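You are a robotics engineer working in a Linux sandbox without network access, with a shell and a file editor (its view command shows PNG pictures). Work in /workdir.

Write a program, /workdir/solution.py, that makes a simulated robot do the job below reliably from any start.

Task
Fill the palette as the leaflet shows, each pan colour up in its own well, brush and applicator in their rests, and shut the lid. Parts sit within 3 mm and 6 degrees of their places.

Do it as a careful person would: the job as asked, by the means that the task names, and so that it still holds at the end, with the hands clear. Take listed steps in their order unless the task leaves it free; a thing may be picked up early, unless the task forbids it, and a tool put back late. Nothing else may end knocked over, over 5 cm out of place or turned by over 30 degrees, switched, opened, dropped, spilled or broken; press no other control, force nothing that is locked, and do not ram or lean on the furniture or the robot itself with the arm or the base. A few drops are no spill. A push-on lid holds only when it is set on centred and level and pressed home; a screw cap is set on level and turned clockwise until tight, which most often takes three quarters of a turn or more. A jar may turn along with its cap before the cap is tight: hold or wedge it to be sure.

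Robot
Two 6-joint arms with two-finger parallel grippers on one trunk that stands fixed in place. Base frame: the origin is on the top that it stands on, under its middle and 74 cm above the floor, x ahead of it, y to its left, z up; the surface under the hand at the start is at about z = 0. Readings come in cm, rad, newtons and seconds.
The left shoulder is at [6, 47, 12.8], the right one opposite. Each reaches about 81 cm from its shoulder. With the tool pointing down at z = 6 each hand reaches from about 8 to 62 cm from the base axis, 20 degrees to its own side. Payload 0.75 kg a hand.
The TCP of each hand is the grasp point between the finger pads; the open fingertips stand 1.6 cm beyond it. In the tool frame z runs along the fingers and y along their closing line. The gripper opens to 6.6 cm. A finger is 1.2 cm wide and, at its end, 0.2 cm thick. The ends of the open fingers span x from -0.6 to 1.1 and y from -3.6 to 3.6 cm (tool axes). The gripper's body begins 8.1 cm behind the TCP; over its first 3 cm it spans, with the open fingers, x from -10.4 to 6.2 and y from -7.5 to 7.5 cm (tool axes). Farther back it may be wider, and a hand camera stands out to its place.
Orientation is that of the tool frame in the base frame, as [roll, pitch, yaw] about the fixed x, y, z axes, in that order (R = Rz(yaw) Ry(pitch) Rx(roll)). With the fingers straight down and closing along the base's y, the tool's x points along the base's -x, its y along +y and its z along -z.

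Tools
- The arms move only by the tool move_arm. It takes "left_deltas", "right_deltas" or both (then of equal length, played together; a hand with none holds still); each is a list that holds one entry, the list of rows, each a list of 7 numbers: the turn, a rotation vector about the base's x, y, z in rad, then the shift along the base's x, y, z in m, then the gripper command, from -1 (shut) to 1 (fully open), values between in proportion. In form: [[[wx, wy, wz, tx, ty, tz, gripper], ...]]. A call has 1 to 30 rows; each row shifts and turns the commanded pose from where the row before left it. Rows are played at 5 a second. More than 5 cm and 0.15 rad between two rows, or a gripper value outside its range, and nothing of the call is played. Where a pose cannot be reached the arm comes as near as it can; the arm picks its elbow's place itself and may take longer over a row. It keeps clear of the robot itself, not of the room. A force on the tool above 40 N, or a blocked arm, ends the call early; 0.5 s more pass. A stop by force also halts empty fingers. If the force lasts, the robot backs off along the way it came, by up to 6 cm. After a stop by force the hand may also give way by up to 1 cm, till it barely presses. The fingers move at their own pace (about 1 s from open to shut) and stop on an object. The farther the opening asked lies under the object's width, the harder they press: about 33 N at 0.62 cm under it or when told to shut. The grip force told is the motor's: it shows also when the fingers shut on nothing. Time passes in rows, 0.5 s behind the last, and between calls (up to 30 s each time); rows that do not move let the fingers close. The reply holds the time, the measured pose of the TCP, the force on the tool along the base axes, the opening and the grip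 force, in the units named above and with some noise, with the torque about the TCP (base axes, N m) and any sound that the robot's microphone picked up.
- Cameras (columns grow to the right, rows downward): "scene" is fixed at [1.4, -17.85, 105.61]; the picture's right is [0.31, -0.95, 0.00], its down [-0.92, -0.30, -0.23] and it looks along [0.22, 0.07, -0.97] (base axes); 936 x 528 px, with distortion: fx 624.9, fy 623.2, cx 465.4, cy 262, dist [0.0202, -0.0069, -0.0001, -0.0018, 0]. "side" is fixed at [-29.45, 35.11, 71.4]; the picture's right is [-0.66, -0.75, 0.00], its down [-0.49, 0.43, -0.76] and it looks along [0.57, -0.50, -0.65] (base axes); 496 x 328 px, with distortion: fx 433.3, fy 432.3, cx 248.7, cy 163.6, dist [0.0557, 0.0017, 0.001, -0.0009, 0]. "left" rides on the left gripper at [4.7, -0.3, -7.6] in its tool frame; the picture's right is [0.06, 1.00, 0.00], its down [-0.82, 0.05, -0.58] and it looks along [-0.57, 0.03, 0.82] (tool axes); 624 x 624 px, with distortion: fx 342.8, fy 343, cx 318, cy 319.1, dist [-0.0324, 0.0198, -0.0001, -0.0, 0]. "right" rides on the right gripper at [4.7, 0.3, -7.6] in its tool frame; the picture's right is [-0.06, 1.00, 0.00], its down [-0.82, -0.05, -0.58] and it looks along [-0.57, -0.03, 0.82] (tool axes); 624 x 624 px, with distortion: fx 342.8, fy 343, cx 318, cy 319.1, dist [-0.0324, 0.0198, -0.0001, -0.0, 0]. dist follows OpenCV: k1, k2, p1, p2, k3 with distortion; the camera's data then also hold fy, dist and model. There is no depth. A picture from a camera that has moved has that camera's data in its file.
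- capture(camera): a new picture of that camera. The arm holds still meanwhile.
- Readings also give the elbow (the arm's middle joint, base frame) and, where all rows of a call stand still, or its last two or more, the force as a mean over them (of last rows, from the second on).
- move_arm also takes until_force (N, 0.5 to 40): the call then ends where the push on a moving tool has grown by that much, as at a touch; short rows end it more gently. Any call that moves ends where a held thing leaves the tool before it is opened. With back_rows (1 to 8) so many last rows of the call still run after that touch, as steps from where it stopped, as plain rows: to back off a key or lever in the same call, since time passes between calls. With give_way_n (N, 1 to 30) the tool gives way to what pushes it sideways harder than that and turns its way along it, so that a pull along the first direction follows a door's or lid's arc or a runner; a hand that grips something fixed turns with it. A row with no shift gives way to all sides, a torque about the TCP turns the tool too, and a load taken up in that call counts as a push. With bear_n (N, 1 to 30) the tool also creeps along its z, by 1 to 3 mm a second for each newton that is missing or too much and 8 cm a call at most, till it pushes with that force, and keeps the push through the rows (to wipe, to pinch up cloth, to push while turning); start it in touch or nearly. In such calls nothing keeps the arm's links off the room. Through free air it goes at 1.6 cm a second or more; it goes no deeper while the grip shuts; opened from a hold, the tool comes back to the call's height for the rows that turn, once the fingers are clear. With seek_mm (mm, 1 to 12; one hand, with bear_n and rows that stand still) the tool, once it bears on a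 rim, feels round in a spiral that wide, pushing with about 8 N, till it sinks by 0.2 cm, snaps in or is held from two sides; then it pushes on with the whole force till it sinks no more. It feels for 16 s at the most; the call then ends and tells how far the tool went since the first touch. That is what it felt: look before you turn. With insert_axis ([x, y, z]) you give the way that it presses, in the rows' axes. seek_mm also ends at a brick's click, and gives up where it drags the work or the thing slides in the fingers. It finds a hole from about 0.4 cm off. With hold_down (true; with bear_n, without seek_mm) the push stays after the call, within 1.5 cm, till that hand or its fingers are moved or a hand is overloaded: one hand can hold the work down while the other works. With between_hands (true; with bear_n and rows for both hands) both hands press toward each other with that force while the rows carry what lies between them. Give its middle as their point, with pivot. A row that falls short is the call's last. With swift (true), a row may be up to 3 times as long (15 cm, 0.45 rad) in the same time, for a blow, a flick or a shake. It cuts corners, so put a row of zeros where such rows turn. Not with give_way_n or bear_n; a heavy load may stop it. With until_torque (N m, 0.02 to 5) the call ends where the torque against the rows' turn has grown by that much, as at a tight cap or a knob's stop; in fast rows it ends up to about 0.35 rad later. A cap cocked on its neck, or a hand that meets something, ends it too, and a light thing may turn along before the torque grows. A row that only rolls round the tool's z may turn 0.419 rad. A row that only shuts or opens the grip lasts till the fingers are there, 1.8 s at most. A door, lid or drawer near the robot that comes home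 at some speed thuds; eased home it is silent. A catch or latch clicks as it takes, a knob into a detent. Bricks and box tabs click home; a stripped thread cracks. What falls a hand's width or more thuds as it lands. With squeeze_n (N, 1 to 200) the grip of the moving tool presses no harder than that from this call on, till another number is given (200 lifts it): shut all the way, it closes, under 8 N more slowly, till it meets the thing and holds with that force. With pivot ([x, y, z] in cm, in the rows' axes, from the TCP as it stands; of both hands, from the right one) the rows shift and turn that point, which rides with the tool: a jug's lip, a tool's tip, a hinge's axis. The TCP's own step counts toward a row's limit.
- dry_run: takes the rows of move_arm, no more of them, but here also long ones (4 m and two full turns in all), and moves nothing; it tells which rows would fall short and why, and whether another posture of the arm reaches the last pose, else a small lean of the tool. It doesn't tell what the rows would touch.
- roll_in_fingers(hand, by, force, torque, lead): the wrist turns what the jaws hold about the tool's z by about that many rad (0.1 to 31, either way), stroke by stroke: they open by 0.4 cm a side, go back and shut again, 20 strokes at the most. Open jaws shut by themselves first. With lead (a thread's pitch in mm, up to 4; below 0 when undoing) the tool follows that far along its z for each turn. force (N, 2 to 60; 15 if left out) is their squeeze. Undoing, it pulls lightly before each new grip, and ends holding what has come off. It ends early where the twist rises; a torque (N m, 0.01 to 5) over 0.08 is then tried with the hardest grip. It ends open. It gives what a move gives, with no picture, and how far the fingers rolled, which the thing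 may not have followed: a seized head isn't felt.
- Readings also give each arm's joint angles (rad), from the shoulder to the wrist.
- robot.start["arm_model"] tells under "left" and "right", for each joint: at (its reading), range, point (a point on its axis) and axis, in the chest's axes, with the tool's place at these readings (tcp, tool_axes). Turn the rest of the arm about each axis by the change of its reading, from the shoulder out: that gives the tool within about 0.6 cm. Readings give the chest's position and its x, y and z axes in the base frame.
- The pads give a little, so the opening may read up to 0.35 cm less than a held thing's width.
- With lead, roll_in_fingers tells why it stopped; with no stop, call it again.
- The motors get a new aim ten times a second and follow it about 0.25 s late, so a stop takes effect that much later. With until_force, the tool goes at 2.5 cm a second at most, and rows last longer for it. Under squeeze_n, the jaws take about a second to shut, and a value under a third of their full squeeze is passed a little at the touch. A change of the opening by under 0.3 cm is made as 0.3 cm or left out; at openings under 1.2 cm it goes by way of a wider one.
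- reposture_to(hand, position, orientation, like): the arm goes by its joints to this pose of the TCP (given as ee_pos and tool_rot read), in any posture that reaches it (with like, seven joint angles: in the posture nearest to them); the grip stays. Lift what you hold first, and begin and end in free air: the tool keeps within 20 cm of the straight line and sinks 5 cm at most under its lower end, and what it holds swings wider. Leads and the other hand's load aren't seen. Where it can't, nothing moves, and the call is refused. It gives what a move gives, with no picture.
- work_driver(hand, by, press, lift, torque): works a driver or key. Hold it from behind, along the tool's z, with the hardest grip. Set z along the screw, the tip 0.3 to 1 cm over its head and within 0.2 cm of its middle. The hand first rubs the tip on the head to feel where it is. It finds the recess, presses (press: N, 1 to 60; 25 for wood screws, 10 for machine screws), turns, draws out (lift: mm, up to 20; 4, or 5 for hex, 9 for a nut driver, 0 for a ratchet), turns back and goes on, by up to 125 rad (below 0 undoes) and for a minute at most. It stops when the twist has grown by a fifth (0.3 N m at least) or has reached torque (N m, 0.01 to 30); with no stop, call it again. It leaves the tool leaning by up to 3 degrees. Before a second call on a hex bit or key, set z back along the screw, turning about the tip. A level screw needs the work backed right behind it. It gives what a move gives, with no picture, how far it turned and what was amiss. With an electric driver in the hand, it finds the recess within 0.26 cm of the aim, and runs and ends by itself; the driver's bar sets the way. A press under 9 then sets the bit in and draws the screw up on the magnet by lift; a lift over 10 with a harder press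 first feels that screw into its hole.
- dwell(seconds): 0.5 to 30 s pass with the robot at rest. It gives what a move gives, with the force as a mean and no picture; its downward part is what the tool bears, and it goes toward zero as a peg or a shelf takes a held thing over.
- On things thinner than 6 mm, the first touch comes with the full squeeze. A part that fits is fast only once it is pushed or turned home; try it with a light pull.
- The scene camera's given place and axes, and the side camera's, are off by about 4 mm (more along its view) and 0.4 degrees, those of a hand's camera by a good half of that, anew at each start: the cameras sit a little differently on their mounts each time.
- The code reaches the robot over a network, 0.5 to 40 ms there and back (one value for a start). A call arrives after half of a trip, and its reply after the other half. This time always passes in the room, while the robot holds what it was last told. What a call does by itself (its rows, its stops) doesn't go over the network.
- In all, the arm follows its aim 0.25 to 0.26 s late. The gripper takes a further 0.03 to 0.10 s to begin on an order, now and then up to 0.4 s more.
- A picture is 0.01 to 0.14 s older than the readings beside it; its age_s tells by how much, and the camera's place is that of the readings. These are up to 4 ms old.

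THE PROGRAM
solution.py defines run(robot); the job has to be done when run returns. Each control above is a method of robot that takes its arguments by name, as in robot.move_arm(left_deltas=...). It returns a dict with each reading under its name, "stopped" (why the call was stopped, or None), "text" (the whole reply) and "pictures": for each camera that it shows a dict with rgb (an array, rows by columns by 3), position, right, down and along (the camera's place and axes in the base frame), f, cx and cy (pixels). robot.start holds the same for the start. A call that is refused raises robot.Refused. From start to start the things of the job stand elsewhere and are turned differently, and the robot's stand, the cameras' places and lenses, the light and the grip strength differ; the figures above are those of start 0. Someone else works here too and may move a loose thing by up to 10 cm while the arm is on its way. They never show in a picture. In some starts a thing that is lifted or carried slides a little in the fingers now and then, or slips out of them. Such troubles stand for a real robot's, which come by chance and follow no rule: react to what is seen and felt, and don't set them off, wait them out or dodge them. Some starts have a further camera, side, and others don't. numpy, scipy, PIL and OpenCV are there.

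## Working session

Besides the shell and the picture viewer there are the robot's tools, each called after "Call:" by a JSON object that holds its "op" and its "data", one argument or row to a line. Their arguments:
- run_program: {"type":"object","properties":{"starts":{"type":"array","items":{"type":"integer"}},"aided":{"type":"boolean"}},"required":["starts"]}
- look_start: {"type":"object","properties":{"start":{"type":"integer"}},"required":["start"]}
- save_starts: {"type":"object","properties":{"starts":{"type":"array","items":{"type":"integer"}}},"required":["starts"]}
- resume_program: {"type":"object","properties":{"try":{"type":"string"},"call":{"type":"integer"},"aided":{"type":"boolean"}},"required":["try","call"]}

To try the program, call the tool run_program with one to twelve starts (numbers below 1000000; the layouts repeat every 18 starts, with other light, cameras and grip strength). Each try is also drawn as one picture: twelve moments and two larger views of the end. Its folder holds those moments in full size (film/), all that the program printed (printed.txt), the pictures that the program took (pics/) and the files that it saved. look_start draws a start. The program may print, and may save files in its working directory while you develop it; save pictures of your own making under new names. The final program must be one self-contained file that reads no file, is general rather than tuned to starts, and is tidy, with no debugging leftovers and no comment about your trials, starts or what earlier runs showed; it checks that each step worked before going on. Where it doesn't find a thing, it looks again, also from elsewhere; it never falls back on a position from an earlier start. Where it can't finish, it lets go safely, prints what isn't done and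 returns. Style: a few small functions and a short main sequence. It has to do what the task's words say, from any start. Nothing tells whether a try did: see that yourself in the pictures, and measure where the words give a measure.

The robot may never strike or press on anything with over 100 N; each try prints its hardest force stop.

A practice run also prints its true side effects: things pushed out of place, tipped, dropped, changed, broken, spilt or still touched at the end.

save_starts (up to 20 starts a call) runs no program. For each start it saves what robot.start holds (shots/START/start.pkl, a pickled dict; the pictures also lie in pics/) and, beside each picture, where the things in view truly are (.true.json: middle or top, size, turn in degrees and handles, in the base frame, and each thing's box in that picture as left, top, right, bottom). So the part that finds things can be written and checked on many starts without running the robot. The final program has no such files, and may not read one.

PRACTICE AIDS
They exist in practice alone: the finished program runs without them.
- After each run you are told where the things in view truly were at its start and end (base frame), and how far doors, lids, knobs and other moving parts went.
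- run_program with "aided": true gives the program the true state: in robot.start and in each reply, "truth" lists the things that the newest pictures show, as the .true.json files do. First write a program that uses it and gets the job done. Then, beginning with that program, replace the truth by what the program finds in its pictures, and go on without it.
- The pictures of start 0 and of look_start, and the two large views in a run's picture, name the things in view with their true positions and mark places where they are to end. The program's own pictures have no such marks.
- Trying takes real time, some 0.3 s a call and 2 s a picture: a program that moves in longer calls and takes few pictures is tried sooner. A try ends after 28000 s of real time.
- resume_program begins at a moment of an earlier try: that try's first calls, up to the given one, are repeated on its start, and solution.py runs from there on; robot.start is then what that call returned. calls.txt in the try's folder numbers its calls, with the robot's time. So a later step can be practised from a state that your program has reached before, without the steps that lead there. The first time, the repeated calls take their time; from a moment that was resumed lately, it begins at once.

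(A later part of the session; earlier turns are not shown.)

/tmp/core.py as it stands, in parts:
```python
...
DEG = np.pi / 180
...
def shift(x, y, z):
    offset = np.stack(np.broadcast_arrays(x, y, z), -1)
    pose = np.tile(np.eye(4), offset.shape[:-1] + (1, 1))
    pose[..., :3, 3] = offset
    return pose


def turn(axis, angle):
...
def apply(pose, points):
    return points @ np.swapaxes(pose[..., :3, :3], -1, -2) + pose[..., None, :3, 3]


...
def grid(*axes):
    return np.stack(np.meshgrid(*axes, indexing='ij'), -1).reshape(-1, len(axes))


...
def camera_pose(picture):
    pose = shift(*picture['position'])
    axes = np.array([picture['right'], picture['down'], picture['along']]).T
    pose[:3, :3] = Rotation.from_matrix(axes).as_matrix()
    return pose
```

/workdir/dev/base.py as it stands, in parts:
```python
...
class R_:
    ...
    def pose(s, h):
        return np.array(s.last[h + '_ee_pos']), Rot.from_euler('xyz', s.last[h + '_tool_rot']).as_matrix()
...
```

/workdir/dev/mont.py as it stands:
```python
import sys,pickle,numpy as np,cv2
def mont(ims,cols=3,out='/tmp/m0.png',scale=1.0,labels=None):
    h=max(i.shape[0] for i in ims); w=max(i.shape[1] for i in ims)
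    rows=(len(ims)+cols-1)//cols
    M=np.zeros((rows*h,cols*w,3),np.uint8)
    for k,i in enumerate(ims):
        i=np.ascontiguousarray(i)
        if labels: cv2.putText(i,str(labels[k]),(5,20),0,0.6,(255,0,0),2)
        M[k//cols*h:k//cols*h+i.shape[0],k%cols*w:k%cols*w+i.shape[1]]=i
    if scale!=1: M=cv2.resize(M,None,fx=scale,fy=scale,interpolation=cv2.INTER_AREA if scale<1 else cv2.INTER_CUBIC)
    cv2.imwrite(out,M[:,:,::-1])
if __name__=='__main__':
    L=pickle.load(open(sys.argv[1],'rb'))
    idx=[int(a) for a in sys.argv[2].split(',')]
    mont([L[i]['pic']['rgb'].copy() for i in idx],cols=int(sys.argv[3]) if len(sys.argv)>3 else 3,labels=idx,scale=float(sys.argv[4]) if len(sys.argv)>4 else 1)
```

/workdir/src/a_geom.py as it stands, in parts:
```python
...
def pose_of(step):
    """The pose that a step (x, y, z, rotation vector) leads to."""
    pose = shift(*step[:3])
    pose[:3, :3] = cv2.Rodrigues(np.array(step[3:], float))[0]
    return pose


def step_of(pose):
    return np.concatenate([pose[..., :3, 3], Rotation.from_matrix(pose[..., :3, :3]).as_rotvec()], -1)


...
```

```bash
cd /workdir/src && cat > c_view.py <<'E'
# ---------------------------------------------------------------- pictures

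MAP_CORNER, MAP_SIZE, MAP_SCALE = np.array([0, -70]), (62, 112), 5
CHANNELS = np.array([[1 / 3, 1, 0.5], [1 / 3, -1, 0.5], [1 / 3, 0, -1]], np.float32)


class View:
    """A picture, the pose it was taken from, and the solids (clouds of corners) that hide parts of it."""

    def __init__(self, picture, pose, blockers=()):
        self.picture, self.pose, self.blockers = picture, pose, list(blockers)
        self.rgb = picture['rgb'].astype(np.float32)
        self.smooth = cv2.GaussianBlur(self.rgb @ CHANNELS, (0, 0), 0.7)

    def project(self, points, camera=None):
        lens = self.picture
        x, y, depth = np.moveaxis(apply(inv(self.pose if camera is None else camera), points), -1, 0)
        x, y = x / np.maximum(depth, 0.5), y / np.maximum(depth, 0.5)
        k1, k2, p1, p2 = lens['dist'][:4]
        r2 = np.minimum(x * x + y * y, 2.5)
        radial = 1 + k1 * r2 + k2 * r2 * r2 + 2 * (p1 * y + p2 * x)
        return np.stack([lens['f'] * (x * radial + p2 * r2) + lens['cx'],
                         lens['fy'] * (y * radial + p1 * r2) + lens['cy']], -1)

    def open_sight(self, blockers=()):
        """1 where the picture shows what lies behind the blockers, else 0."""
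        mask = np.zeros(self.rgb.shape[:2], np.uint8)
        mask[2:-2, 2:-2] = 1
        for corners in [*self.blockers, *blockers]:
            cv2.fillConvexPoly(mask, cv2.convexHull(self.project(corners).round().astype(np.int32)), 0)
        return mask

    def from_above(self, height):
        """The picture redrawn as a map of the table at that height (rows along x), and where it holds."""
        pixels = self.project(map_points(height))
        mask = self.open_sight()
        blurred = cv2.GaussianBlur(self.rgb, (0, 0), 0.1 * self.picture['f'] / self.pose[2, 3] / MAP_SCALE + 0.3)
        return sample(blurred, pixels), sample(mask, pixels) > 0


def map_points(height):
    x, y = (np.arange(size * MAP_SCALE) / MAP_SCALE + corner for size, corner in zip(MAP_SIZE, MAP_CORNER))
    return grid(x, y, [height]).reshape(len(x), len(y), 3)


def sample(image, pixels):
    return cv2.remap(image, pixels.astype(np.float32), None, cv2.INTER_LINEAR)


E
cat > /workdir/dev/data.py <<'E'
import pickle, glob, sys, os, subprocess
import numpy as np
np.set_printoptions(precision=2, suppress=True, linewidth=220)
SQ='cream gold brown green blue black purple red teal grey'.split()
def build():
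    src=''.join(open(f).read() for f in sorted(glob.glob('/workdir/src/[a-y]_*.py')))
    open('/tmp/core.py','w').write(src); sys.path.insert(0,'/tmp')
build()
from core import *
def surveys():
    return {int(f.split('start')[1].split('/')[0]):f for f in sorted(glob.glob('/workdir/runs/00[6-9]_start*/log.pkl'))}
def layout(log):
    "named truth from any capture that lists all ten squares"
    out={}
    for r in log:
        tr=r['truth']; sq=[t for t in tr if t['name']=='square colour pan']; rd=[t for t in tr if t['name']=='round blusher pan']
        if len(sq)==10: out.update(zip(SQ,sq))
        if len(rd)==2: out.update(zip(('pink','orange'),rd))
        for t in tr:
            k={'lip brush':'brush','sponge applicator':'applicator','cream colour palette':'palette'}.get(t['name'],t['name'] if 'colour pan' not in t['name'] and 'blusher' not in t['name'] else None)
            if k: out[k]=t
    return out
def tpose(t): return shift(*t['centre'])@turn(Z,t['yaw']*DEG)
E
cd /workdir/dev; cat > col.py <<'E'
from data import *
C={}
for s,f in surveys().items():
    log=pickle.load(open(f,'rb'))[0]; lay=layout(log)
    if s==21: print({k:(v['centre'],v.get('size'),v.get('yaw')) for k,v in lay.items() if k not in SQ})
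    r=log[0]; v=View(r['pic'],camera_pose(r['pic']))
    im,ok=v.from_above(1.3)
    px=im[ok]; lum=px.min(1); white=px[(lum>np.percentile(lum,90))&(lum<np.percentile(lum,97))].mean(0)
    print(s,r['pic']['rgb'].shape,round(r['pic']['f']),np.round(r['pic']['position']),'white',white.round(),'median',np.median(px,0).round(),len([k for k in SQ if k in lay]))
    for k in SQ+['pink','orange','brush','applicator']:
        if k in lay:
            c=np.array(lay[k]['centre']); i=((c[:2]-MAP_CORNER)*MAP_SCALE).round().astype(int)
            w=3 if k not in('brush','applicator') else 0
            if ok[i[0],i[1]]: C.setdefault(k,[]).append(np.median(im[i[0]-w:i[0]+w+1,i[1]-w:i[1]+w+1].reshape(-1,3),0)/white)
for k,c in C.items():
    c=np.array(c); f=np.log(c+.08)@CHANNELS
    print(k,len(c),np.median(c,0),'feat',np.median(f,0),'p10',np.percentile(f,10,0),'p90',np.percentile(f,90,0))
E
python col.py
```

```text
18 (528, 936, 3) 591 [ 48.   1. 104.] white [215. 212. 198.] median [144. 153. 141.] 10
19 (528, 936, 3) 709 [ -2.  -2. 114.] white [207. 190. 171.] median [134. 128. 116.] 10
20 (528, 936, 3) 623 [ 35.  -5. 107.] white [205. 195. 179.] median [135. 137. 128.] 10
{'pink': ([31.0, -50.7, 1.1], [3.8, 3.8, 1.4], -90.0), 'orange': ([39.6, 14.4, 1.1], [3.8, 3.8, 1.4], -92.0), 'palette': ([26.2, -10.1, 1.2], [30.4, 14.8, 2.3], 14.0), 'brush': ([24.1, -44.5, 1.4], [11.2, 0.9, 0.9], -90.0), 'applicator': ([23.7, 15.0, 1.4], [11.2, 0.9, 0.9], -92.0), 'folded pyjama top': ([32.5, 42.2, 3.1], [21.5, 24.4, 2.1], -90.0), 'palette lid': ([23.4, 1.8, 7.7], None, None), 'right pan tray': ([33.5, -44.5, 0.9], [21.0, 26.0, 1.7], -90.0), 'left pan tray': ([33.1, 14.7, 0.9], [21.0, 26.0, 1.7], -92.0)}
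21 (528, 936, 3) 709 [ -8. -15. 140.] white [217. 206. 184.] median [146. 143. 128.] 10
22 (528, 936, 3) 626 [ 61. -21. 100.] white [254. 253. 248.] median [192. 188. 179.] 10
24 (528, 936, 3) 569 [  9. -23. 106.] white [207. 198. 187.] median [137. 137. 130.] 10
25 (528, 936, 3) 709 [ -2. -11. 101.] white [192. 181. 165.] median [123. 121. 111.] 10
26 (528, 936, 3) 603 [ 47.   3. 103.] white [221. 213. 197.] median [151. 153. 142.] 10
27 (528, 936, 3) 657 [ 40. -38. 139.] white [189. 187. 181.] median [127. 132. 128.] 10
29 (528, 936, 3) 709 [ 25. -42. 138.] white [201. 188. 172.] median [135. 133. 120.] 10
30 (528, 936, 3) 481 [  6.   9. 100.] white [180. 166. 152.] median [120. 116. 107.] 10
31 (528, 936, 3) 563 [ 16. -21. 105.] white [234. 219. 202.] median [162. 156. 146.] 10
32 (528, 936, 3) 689 [ 36. -26. 141.] white [214. 194. 180.] median [145. 138. 128.] 10
33 (528, 936, 3) 521 [11. 34. 86.] white [230. 211. 191.] median [155. 152. 135.] 10
35 (528, 936, 3) 519 [ 36.  16. 101.] white [220. 206. 194.] median [148. 148. 139.] 10
cream 15 [1.09 1.08 0.94] feat [0.11 0.02 0.14] p10 [ 0.04 -0.    0.11] p90 [0.13 0.03 0.15]
gold 15 [0.95 0.76 0.32] feat [-0.35  0.2   0.86] p10 [-0.41  0.2   0.64] p90 [-0.33  0.27  0.89]
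brown 15 [0.54 0.38 0.3 ] feat [-0.75  0.31  0.35] p10 [-0.83  0.29  0.32] p90 [-0.67  0.34  0.37]
green 15 [0.37 0.65 0.36] feat [-0.64 -0.5   0.27] p10 [-0.67 -0.51  0.25] p90 [-0.62 -0.46  0.28]
blue 15 [0.29 0.45 0.86] feat [-0.56 -0.36 -0.76] p10 [-0.6  -0.38 -0.79] p90 [-0.52 -0.18 -0.58]
black 15 [0.26 0.27 0.28] feat [-1.05 -0.01 -0.04] p10 [-1.12 -0.03 -0.05] p90 [-0.97  0.02 -0.01]
purple 15 [0.58 0.38 0.81] feat [-0.44  0.37 -0.48] p10 [-0.47  0.34 -0.5 ] p90 [-0.39  0.4  -0.38]
red 15 [0.84 0.25 0.27] feat [-0.76  1.05  0.45] p10 [-0.78  0.99  0.43] p90 [-0.71  1.07  0.46]
teal 15 [0.24 0.71 0.74] feat [-0.53 -0.88 -0.48] p10 [-0.56 -0.94 -0.51] p90 [-0.49 -0.82 -0.44]
grey 15 [0.66 0.68 0.72] feat [-0.27 -0.03 -0.06] p10 [-0.29 -0.04 -0.08] p90 [-0.24 -0.02 -0.05]
pink 15 [1.   0.64 0.79] feat [-0.13  0.42  0.01] p10 [-0.18  0.4   0.01] p90 [-0.09  0.43  0.02]
orange 15 [1.08 0.6  0.32] feat [-0.38  0.54  0.79] p10 [-0.42  0.47  0.74] p90 [-0.37  0.56  0.81]
brush 15 [0.45 0.36 0.57] feat [-0.63  0.22 -0.28] p10 [-0.77  0.01 -0.4 ] p90 [-0.2   0.29 -0.02]
applicator 15 [0.63 0.54 0.35] feat [-0.49  0.13  0.43] p10 [-0.8   0.05  0.1 ] p90 [-0.17  0.2   0.77]
```

```bash
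cd /workdir/dev; cat > r1.py <<'E'
from data import *
from mont import mont
ims=[];lab=[]
for s,f in surveys().items():
    if s not in (19,21,22,27,30,31,33,35): continue
    log=pickle.load(open(f,'rb'))[0]
    r=log[0]; v=View(r['pic'],camera_pose(r['pic']))
    im,ok=v.from_above(1.2); ims.append(np.clip(im[::-1,::-1],0,255).astype(np.uint8)); lab.append(s)
mont(ims,2,labels=lab,scale=1.3)
E
python r1.py
```

```text
(no output)
```

View /tmp/m0.png

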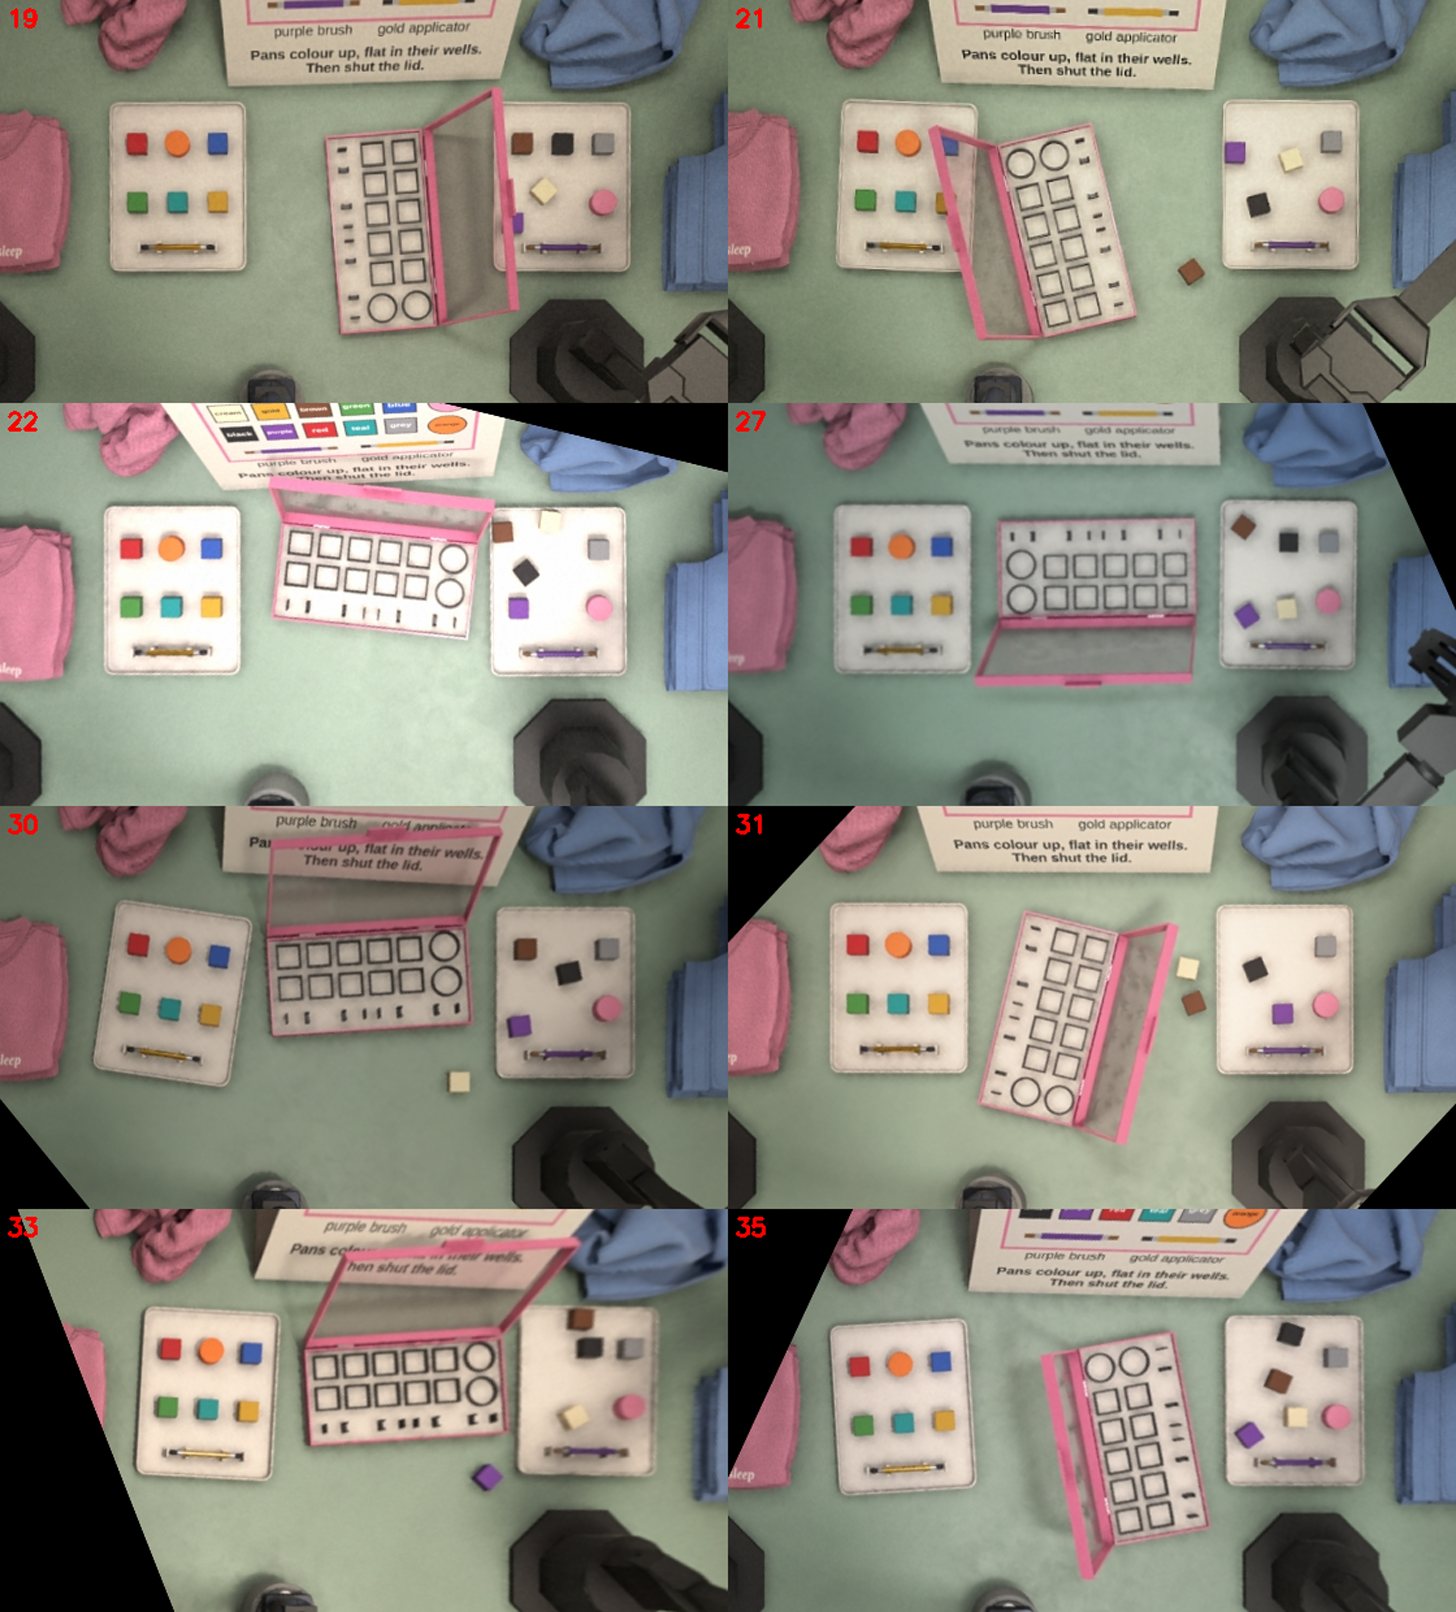

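```bash
cd /workdir/dev; cat > r2.py <<'E'
from data import *
from mont import mont
ims=[]
S=surveys()
for s,i,k in ((21,6,'brush'),(21,8,'applicator'),(22,8,'applicator'),(33,8,'applicator'),(30,8,'applicator'),(31,6,'brush')):
    log=pickle.load(open(S[s],'rb'))[0]; lay=layout(log); r=log[i]
    v=View(r['pic'],camera_pose(r['pic'])); T=tpose(lay[k])
    P=grid(np.arange(-3,3,1/50),np.arange(-9,9,1/50),[0]).reshape(300,900,3)[...,[1,0,2]]
    im=cv2.remap(r['pic']['rgb'],v.project(apply(T,P)).astype(np.float32),None,cv2.INTER_CUBIC)
    for x in range(0,900,50): im[-12:,x]=(255,0,0)
    ims.append(im)
mont(ims,2)
E
python r2.py
```

```text
(no output)
```

View /tmp/m0.png

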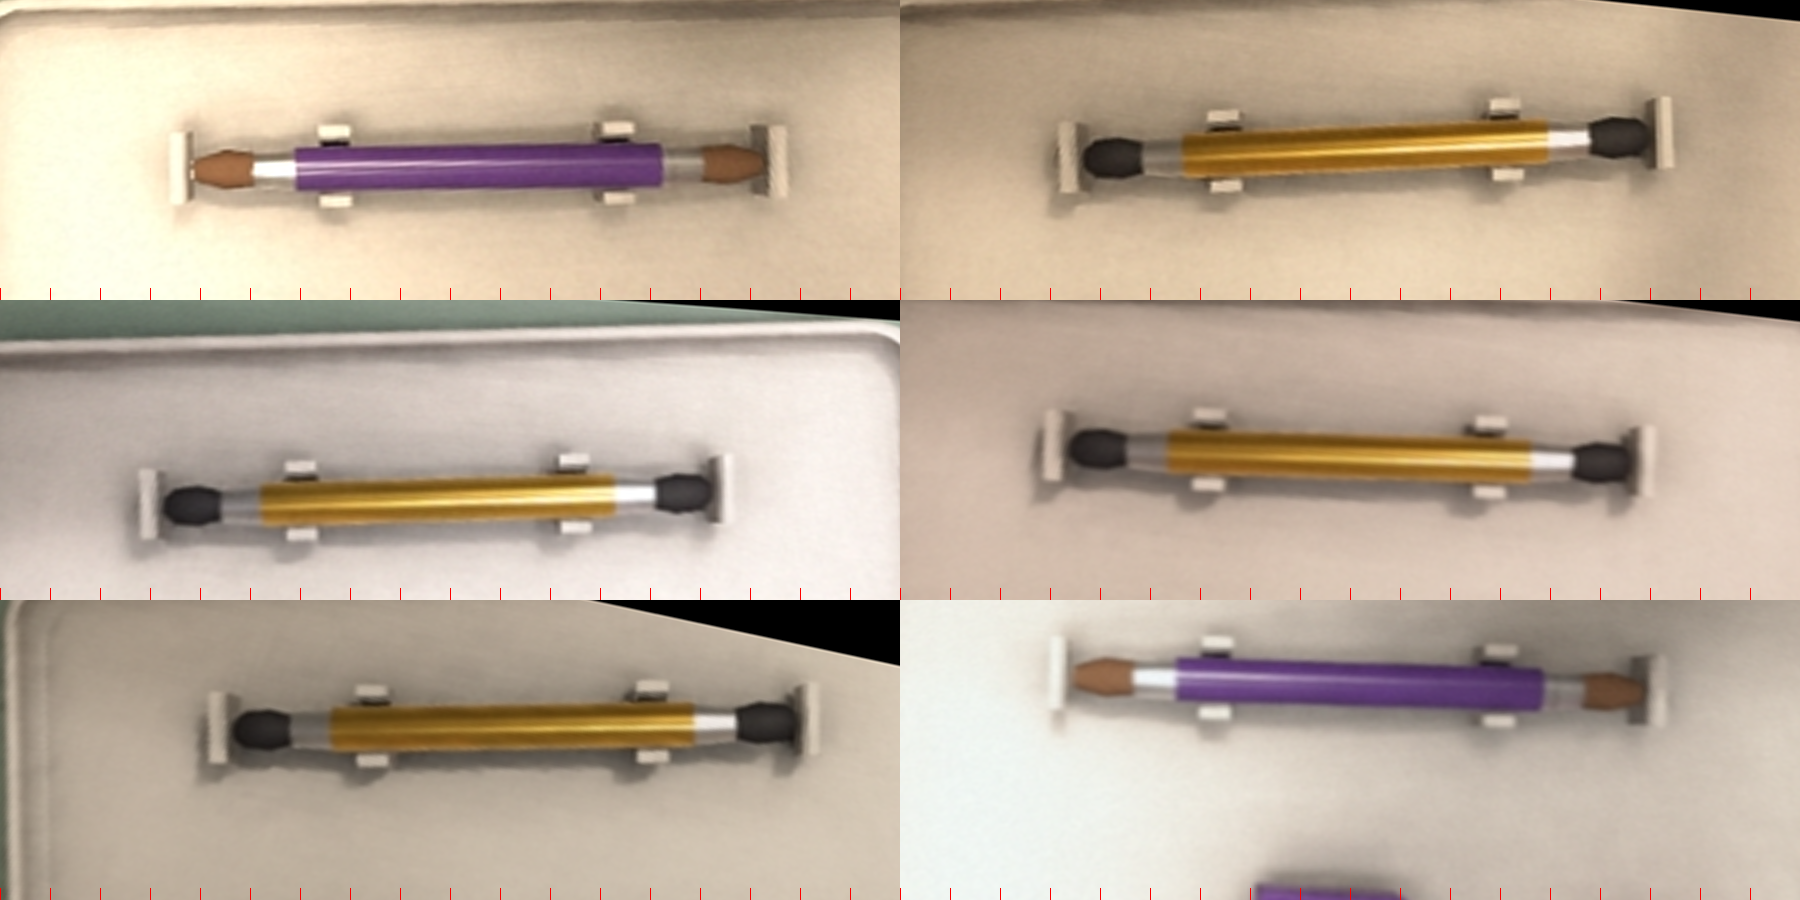

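```bash
cd /workdir/src && cat > b_shapes.py <<'E'
# ---------------------------------------------------------------- shapes

def edges_of(rings, creases=(), upright=True):
    """Points along the edges of a solid that is given as a stack of anticlockwise polygons.

    Each comes with its edge's direction and the normals of the two faces that meet there.
    An edge shows where one of these faces the camera; a crease shows also where both do.
    """
    rings = np.array(rings, float)
    around, along = np.roll(rings, -1, 1) - rings, np.diff(rings, axis=0)
    faces = np.cross(around[1:] + around[:-1], along)
    lid = np.cross(around[:1], np.roll(around[:1], -1, 1))
    last = lid if along.sum(0)[0] @ lid[0, 0] > 1e-6 else -lid
    crease = np.isin(np.arange(len(rings)), creases)[:, None, None] + 0 * rings
    edges = np.stack([rings, around, np.vstack([-lid, faces]), np.vstack([faces, last]), crease], -2)
    if upright:
        edges = np.vstack([edges, np.stack([rings[:-1], along, np.roll(faces, 1, 1), faces, 0 * along], -2)])
    edges = edges.reshape(-1, 5, 3)
    counts = np.ceil(norm(edges[:, 1], axis=1) / 0.4).astype(int)
    edges = np.repeat(edges, counts, 0)
    edges[:, 0] += edges[:, 1] * np.concatenate([np.linspace(0, 1, n + 3)[1:-1].reshape(-1)[:n] + 0.5 / (n + 2)
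                                                 for n in counts])[:, None]
    return edges


def stack(outline, profile, centre=(0, 0)):
    """Rings of a solid whose outline is scaled to each (height, size) of the profile."""
    return np.array([np.c_[centre + outline * size, np.full(len(outline), z)] for z, size in profile])


BLOCK = np.array([[1, -1], [1, 1], [-1, 1], [-1, -1]])
CIRCLE = np.array([[np.cos(angle), np.sin(angle)] for angle in np.arange(28) * np.pi / 14]) * 1.003


class Shape:
    """A kind of part. Its origin is its middle; the fingers close along its y."""

    def __init__(self, rings, creases, half, turns, tip_depth):
        self.edges, self.corners = edges_of(rings, creases), rings.reshape(-1, 3)
        self.half, self.tip_depth = np.array(half), tip_depth
        self.turns = turn(Z, np.arange(turns) * 2 * np.pi / turns)


STICK_END = [(3.6, 0.45), (3.61, 0.4), (4.4, 0.34), (4.85, 0.41), (5.6, 0.22)]
SQUARE = Shape(stack(BLOCK, [(-0.685, 1.485), (0.685, 1.485)]), [1], (1.5, 1.5, 0.7), 4, 0.0)
ROUND = Shape(stack(CIRCLE, [(-0.685, 1.89), (0.685, 1.89)]), [1], (1.9, 1.9, 0.7), 24, 0.0)
STICK = Shape(stack(CIRCLE, [(-z, r) for z, r in STICK_END[::-1]] + STICK_END)[..., [2, 0, 1]],
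              [2, 4, 5, 7], (5.6, 0.45, 0.45), 2, 0.33)

FLOOR, TRAY_FLOOR, TRAY_HALF = 0.9, 0.4, np.array([13, 10.5, 1.7])
SQUARE_WELLS = [(4.6 * column - 12, y) for y in (4.4, -0.35) for column in range(5)]
ROUND_WELLS = [(11.7, 4.55), (11.7, -0.7)]
RESTS = [(-7.05, -5.03), (6.95, -5.03)]
HINGE, LID_LENGTH, LID_DEPTH, LID_OPEN = shift(0, 7.58, 1.6), 15.1, 2.0, 119 * DEG


def palette_edges():
    def well(outline, centre, outer, inner, height):
        return stack(outline, [(FLOOR, outer), (FLOOR + height, outer), (FLOOR + height, inner), (FLOOR, inner)], centre)

    def post(centre, half, height):
        return stack(BLOCK * half, [(FLOOR, 1), (FLOOR + height, 1)], centre)
    wells = [well(BLOCK, centre, 1.857, 1.556, 0.56) for centre in SQUARE_WELLS]
    wells += [well(CIRCLE, centre, 2.31, 1.955, 0.51) for centre in ROUND_WELLS]
    posts = [post((x + dx, y), (0.15, 0.7), 1.27) for x, y in RESTS for dx in (-5.9, 5.9)]
    posts += [post((x + dx, y + dy), (0.3, 0.145), 1.19) for x, y in RESTS for dx, dy in BLOCK * (2.8, 0.655)]
    return np.vstack([edges_of(rings, upright=False) for rings in wells] + [edges_of(rings) for rings in posts])


PALETTE = palette_edges()
TIP, TIP_X = 1.6, 0.36


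def finger(gap, side, length, spread=0.0):
    """Rings of the wedge at a finger's end, in the tool frame."""
    rings = []
    for back in (length, 0):
        half_x, thickness = 0.507 + (0.189 + spread) * back, 0.19 + 0.39 * back
        centre = TIP_X + 0.021 * back, side * (gap + thickness) / 2
        rings.append(stack(BLOCK * (half_x, thickness / 2), [(TIP - back, 1)], centre)[0])
    return np.array(rings)


E
cat > d_fit.py <<'E'
def seen_edges(view, edges, pose, mask):
    """The edge points that the view shows: in the solid's frame, as pixels, and their outward normals."""
    to_eye = (inv(pose) @ view.pose)[:3, 3] - edges[:, 0]
    facing = np.einsum('ijk,ik->ji', edges[:, 2:4], to_eye) > 0
    edges = edges[(facing[0] != facing[1]) | (facing[0] & (edges[:, 4, 0] > 0))]
    units = edges[:, 1:4] / (norm(edges[:, 1:4], axis=2, keepdims=True) + 1e-9)
    points = edges[:, 0]
    pixels, ahead, outside = view.project(apply(pose, np.array([
        points, points + 0.01 * units[:, 0], points + 0.01 * (units[:, 1] + units[:, 2])])))
    normals = (ahead - pixels) @ [[0, 1], [-1, 0]]
    normals *= np.where(((outside - pixels) * normals).sum(1) > 0, 1, -1)[:, None] / (norm(normals, axis=1)[:, None] + 1e-9)
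    shown = sample(mask, pixels[None] + normals * np.array([-1, 3])[:, None, None]).all(0) if len(points) else []
    return points[shown], pixels[shown], normals[shown]


def contrast(change, brightness, dark):
    """Strength of a change of colour; round a dark solid only a step up in brightness counts."""
    return (change[..., 0] if dark else norm(change, axis=-1)) / (brightness + 15)


def best_shift(view, pixels, normals, reach, dark):
    """The score and the shift, up to reach pixels, that lays most edge points on edges of the picture."""
    slopes, votes = view.slopes(reach), 0
    thin = len(pixels) // 200 + 1
    for (u, v), normal in zip(pixels[::thin].round().astype(int), normals[::thin].astype(np.float32)):
        patch = slopes[v:v + 2 * reach + 1, u:u + 2 * reach + 1]
        across, along = (contrast(patch @ way, 0, dark) for way in (normal, normal[::-1] * np.float32([1, -1])))
        votes = votes + np.tanh(400 * np.maximum(across - np.abs(along), 0)) * thin
    _, top, _, where = cv2.minMaxLoc(cv2.GaussianBlur(votes, (0, 0), 1))
    return top / (len(pixels) + 10), np.array(where) - reach


def nearest_edges(view, pixels, normals, radius, dark):
    """The strongest edge within the radius along each normal, and whether there is one."""
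    steps = np.arange(-radius - 1, radius + 1.1, 0.5)
    profile = sample(view.smooth, pixels[:, None] + steps[:, None] * normals[:, None])
    strength = contrast(profile[:, 2:] - profile[:, :-2], profile[..., :1].mean(1), dark)
    steps = steps[1:-1]
    best = np.clip((strength * (1 - 0.4 * (steps / radius) ** 2)).argmax(1), 1, len(steps) - 2)
    before, peak, after = np.take_along_axis(strength, best[:, None] + [-1, 0, 1], 1).T
    offset = steps[best] + 0.5 * np.clip(0.5 * (before - after) / np.minimum(before - 2 * peak + after, -1e-9), -1, 1)
    return pixels + offset[:, None] * normals, (peak > 0.018) & (peak >= np.maximum(before, after))


def softened(residuals, scale):
    return residuals / np.sqrt(1 + (residuals / scale) ** 2)


class Fit:
    """A solid's pose, fitted to the edges in a view.

    slack is how far the pose may be from the best of the guesses (x, y, z, turns about them, in the solid's
    frame), reach how many pixels it may be off. support is the share of its visible outline that was found.
    """

    def __init__(self, view, edges, guesses, slack, reach, dark=False, blockers=()):
        self.view, self.support, self.count = view, 0, 0
        mask = view.open_sight(blockers)
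        tries = [(guess, *seen_edges(view, edges, guess, mask)) for guess in np.reshape(guesses, (-1, 4, 4))]
        tries = [(*best_shift(view, *t[2:], reach, dark), *t) for t in tries if len(t[1]) >= 10]
        if not tries:
            return
        _, moved, guess, self.points, pixels, self.normals = max(tries, key=lambda t: t[0])
        self.found, step = pixels + moved, np.zeros(6)
        for scale, radius in ((50, 5), (2, 3), (1.2, 2), (1, 2), (0.8, None)):
            step = least_squares(lambda s: np.r_[softened(self.misfit(guess @ pose_of(s * slack)), scale), s],
                                 step, method='lm', diff_step=1e-4, xtol=1e-4, ftol=1e-4).x
            self.pose = guess @ pose_of(step * slack)
            if radius:
                points, pixels, normals = seen_edges(view, edges, self.pose, mask)
                if len(points) < 10:
                    return
                found, sharp = nearest_edges(view, pixels, normals, radius, dark)
                self.points, self.found, self.normals = points[sharp], found[sharp], normals[sharp]
        self.count = int((np.abs(self.misfit(self.pose)) < 1).sum())
        self.support = self.count / len(points)

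    def misfit(self, pose, camera=None):
        return ((self.view.project(apply(pose, self.points), camera) - self.found) * self.normals).sum(1)


E
python - <<'E'
s=open('c_view.py').read()
s=s.replace('''    def open_sight(''','''    def slopes(self, border):
        """Relative change of each channel along the columns and the rows, with an empty border."""
        soft = cv2.GaussianBlur(self.smooth, (0, 0), 0.8)
        slopes = np.stack(np.gradient(soft, axis=(1, 0)), -1) / (soft[..., :1, None] + 15)
        return np.pad(slopes, [(border, border)] * 2 + [(0, 0)] * 2)

    def open_sight(''')
open('c_view.py','w').write(s)
s=open('d_fit.py').read()
s=s.replace("def best_shift(view, pixels, normals, reach, dark):","def best_shift(slopes, pixels, normals, reach, dark):").replace("slopes, votes = view.slopes(reach), 0\n    thin = len(pixels) // 200 + 1","votes, thin = 0, len(pixels) // 200 + 1")
s=s.replace("mask = view.open_sight(blockers)\n","mask, slopes = view.open_sight(blockers), view.slopes(reach)\n").replace("best_shift(view, *t","best_shift(slopes, *t")
s=s.replace('''def contrast(change, brightness, dark):''','''def contrast(change, dark):''').replace("(change[..., 0] if dark else norm(change, axis=-1)) / (brightness + 15)","change[..., 0] if dark else norm(change, axis=-1)")
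s=s.replace("contrast(patch @ way, 0, dark)","contrast(patch @ way, dark)").replace("np.tanh(400 *","np.tanh(30 *").replace("contrast(profile[:, 2:] - profile[:, :-2], profile[..., :1].mean(1), dark)","contrast(profile[:, 2:] - profile[:, :-2], dark) / (profile[..., :1].mean(1) + 15)")
s=s.replace("diff_step=1e-4, ","")
open('d_fit.py','w').write(s)
s=open('b_shapes.py').read()
s=s.replace('''np.concatenate([np.linspace(0, 1, n + 3)[1:-1].reshape(-1)[:n] + 0.5 / (n + 2)
                                                 for n in counts])[:, None]''','''np.concatenate([(np.arange(n) + 1.5) / (n + 2) for n in counts])[:, None]''')
open('b_shapes.py','w').write(s)
E
cd ../dev; cat >> data.py <<'E'
def hand_view(pic,gap,mount=None):
    cam=camera_pose(pic); tool=cam@inv(mount)
    return View(pic,cam,[apply(tool,finger(gap,s,8.3,.13).reshape(-1,3)) for s in (-1,1)])
def draw(f,im=None,col=(0,255,0),k=1):
    im=f.view.picture['rgb'].copy() if im is None else im
    if f.count:
        r=f.misfit(f.pose); uv=f.view.project(apply(f.pose,f.points))
        for p,e in zip(uv,r): cv2.circle(im,tuple(np.round((p*k+(k-1)/2)*8).astype(int)),6,col if abs(e)<1 else (255,0,0),-1,cv2.LINE_AA,3)
    return im
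E
cat > t1.py <<'E'
from data import *
from mont import mont
import time
ims=[]
for s,f in surveys().items():
    log,_,M=pickle.load(open(f,'rb')); lay=layout(log); P=tpose(lay['palette'])@shift(0,0,-1.2); out=[]
    for r in log:
        if r['tag']=='palette' and r['cam']=='right':
            v=hand_view(r['pic'],r['gap']['right'],M['right']); t=time.time()
            F=Fit(v,PALETTE,P@turn(Z,np.arange(-6,7,3)*DEG),np.array([2,2,1,.07,.07,.07]),45,True)
            e=step_of(inv(P)@F.pose); out.append(f"{F.support:.2f} {F.count} {(e*[1,1,1,57,57,57]).round(1)} {time.time()-t:.1f}s")
            if s in (21,): ims.append(draw(F)*(v.open_sight()[...,None]*.5+.5)+(1-v.open_sight()[...,None])*[0,0,60])
    print(s,' | '.join(out))
mont([i.astype(np.uint8) for i in ims],3)
E
python t1.py
```

```text
18 0.78 795 [-0.7  0.8  0.4  1.9  0.6 -3. ] 0.5s | 0.79 861 [ 0.6  0.9  0.8  2.6  0.1 -3.4] 0.6s | 0.75 725 [-1.3  0.9  0.2  1.1  1.1 -3.1] 0.6s
19 0.79 781 [ 0.7 -1.5  0.4 -2.2 -0.  -2.2] 0.6s | 0.86 935 [-0.2 -1.   0.8 -2.6  0.5 -2.6] 0.6s | 0.82 863 [ 0.8 -1.5  0.1 -1.3 -0.1 -2.4] 0.5s
20 0.85 863 [-0.3  0.8 -0.6  2.1 -1.   3.2] 0.6s | 0.83 867 [ 0.2  0.7 -0.8  1.2 -0.6  3.6] 0.5s | 0.87 882 [-0.8  1.  -0.6  2.2 -0.2  3.1] 0.5s
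21 0.87 915 [ 0.6  0.1  0.3 -0.5 -0.8 -1.3] 0.5s | 0.87 968 [ 0.4  0.   0.  -0.4 -0.5 -1.1] 0.5s | 0.87 789 [ 0.6  0.   0.4 -1.  -0.9 -1.5] 0.6s
22 0.80 865 [ 0.9  1.4  0.   3.5 -2.1 -1. ] 0.5s | 0.75 671 [ 1.1  0.9 -0.7  1.9 -3.2 -0.6] 0.5s | 0.82 806 [ 0.7  1.4  0.4  3.5 -1.5 -0.9] 0.5s
24 0.87 928 [ 1.4 -1.3 -0.  -2.6 -1.   1.3] 0.6s | 0.87 966 [ 0.5 -1.2 -0.7 -2.4 -0.4  1.9] 0.6s | 0.84 871 [ 1.5 -1.3  0.2 -2.9 -1.4  1.2] 0.6s
25 0.85 883 [-0.1 -0.  -0.2  0.2  0.5  0.9] 0.5s | 0.87 966 [ 0.2 -0.1 -0.2  0.2 -0.1  0.9] 0.6s | 0.85 822 [ 0.  -0.  -0.2 -0.7  0.2  0.6] 0.6s
26 0.86 896 [ 0.2  1.2  0.2  0.8 -1.5  1.8] 0.5s | 0.87 971 [ 0.4  0.1 -0.1 -0.3 -2.4  1.6] 0.6s | 0.86 760 [ 0.5  1.7  0.3  0.4 -1.6  1.6] 0.6s
27 0.82 873 [-0.6 -0.1 -0.1 -0.6  1.  -1.3] 0.5s | 0.74 664 [-0.2 -0.1 -0.2  0.3  1.2 -1.1] 0.5s | 0.81 869 [-0.6 -0.  -0.  -0.9  0.7 -1.3] 0.6s
29 0.88 912 [ 0.1 -1.4  0.  -1.6  1.1  1.9] 0.6s | 0.89 969 [-0.6 -1.   0.  -2.   2.7  1.4] 0.6s | 0.87 918 [ 0.2 -1.5 -0.  -1.   1.3  1. ] 0.6s
30 0.86 884 [-0.9 -0.9  0.1 -1.3  2.3 -0.8] 0.5s | 0.80 776 [-0.9 -0.3  0.8 -0.5  2.1 -1. ] 0.6s | 0.83 907 [-0.6 -0.9 -0.1 -1.5  1.9 -1. ] 0.5s
31 0.71 669 [ 0.6  1.5  0.2  1.9 -2.   1.8] 0.6s | 0.77 846 [ 0.6  1.6 -0.   0.9 -1.9  2. ] 0.6s | 0.74 824 [ 0.3  1.1  0.1  2.9 -1.3  1.6] 0.6s
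32 0.78 790 [ 0.  -1.6  0.1 -1.3  0.6  0.4] 0.6s | 0.79 869 [-0.2 -1.2  0.5 -2.1  1.6  0.3] 0.6s | 0.82 835 [-0.  -1.5  0.1 -0.6  0.4  0.1] 0.6s
33 0.89 932 [ 0.5  0.8  0.3  2.2 -0.9  0.2] 0.6s | 0.87 793 [ 0.8  0.3 -0.3  1.4 -1.8  0.2] 0.6s | 0.88 935 [ 0.3  0.9  0.5  2.  -0.8  0.2] 0.6s
35 0.86 892 [ 0.1  0.4  0.1  0.4 -0.3 -0.1] 0.5s | 0.83 924 [ 0.4  0.1 -0.   0.4 -0.7 -0.1] 0.6s | 0.86 787 [ 0.1  0.7  0.1 -0.1 -0.3 -0. ] 0.6s
```

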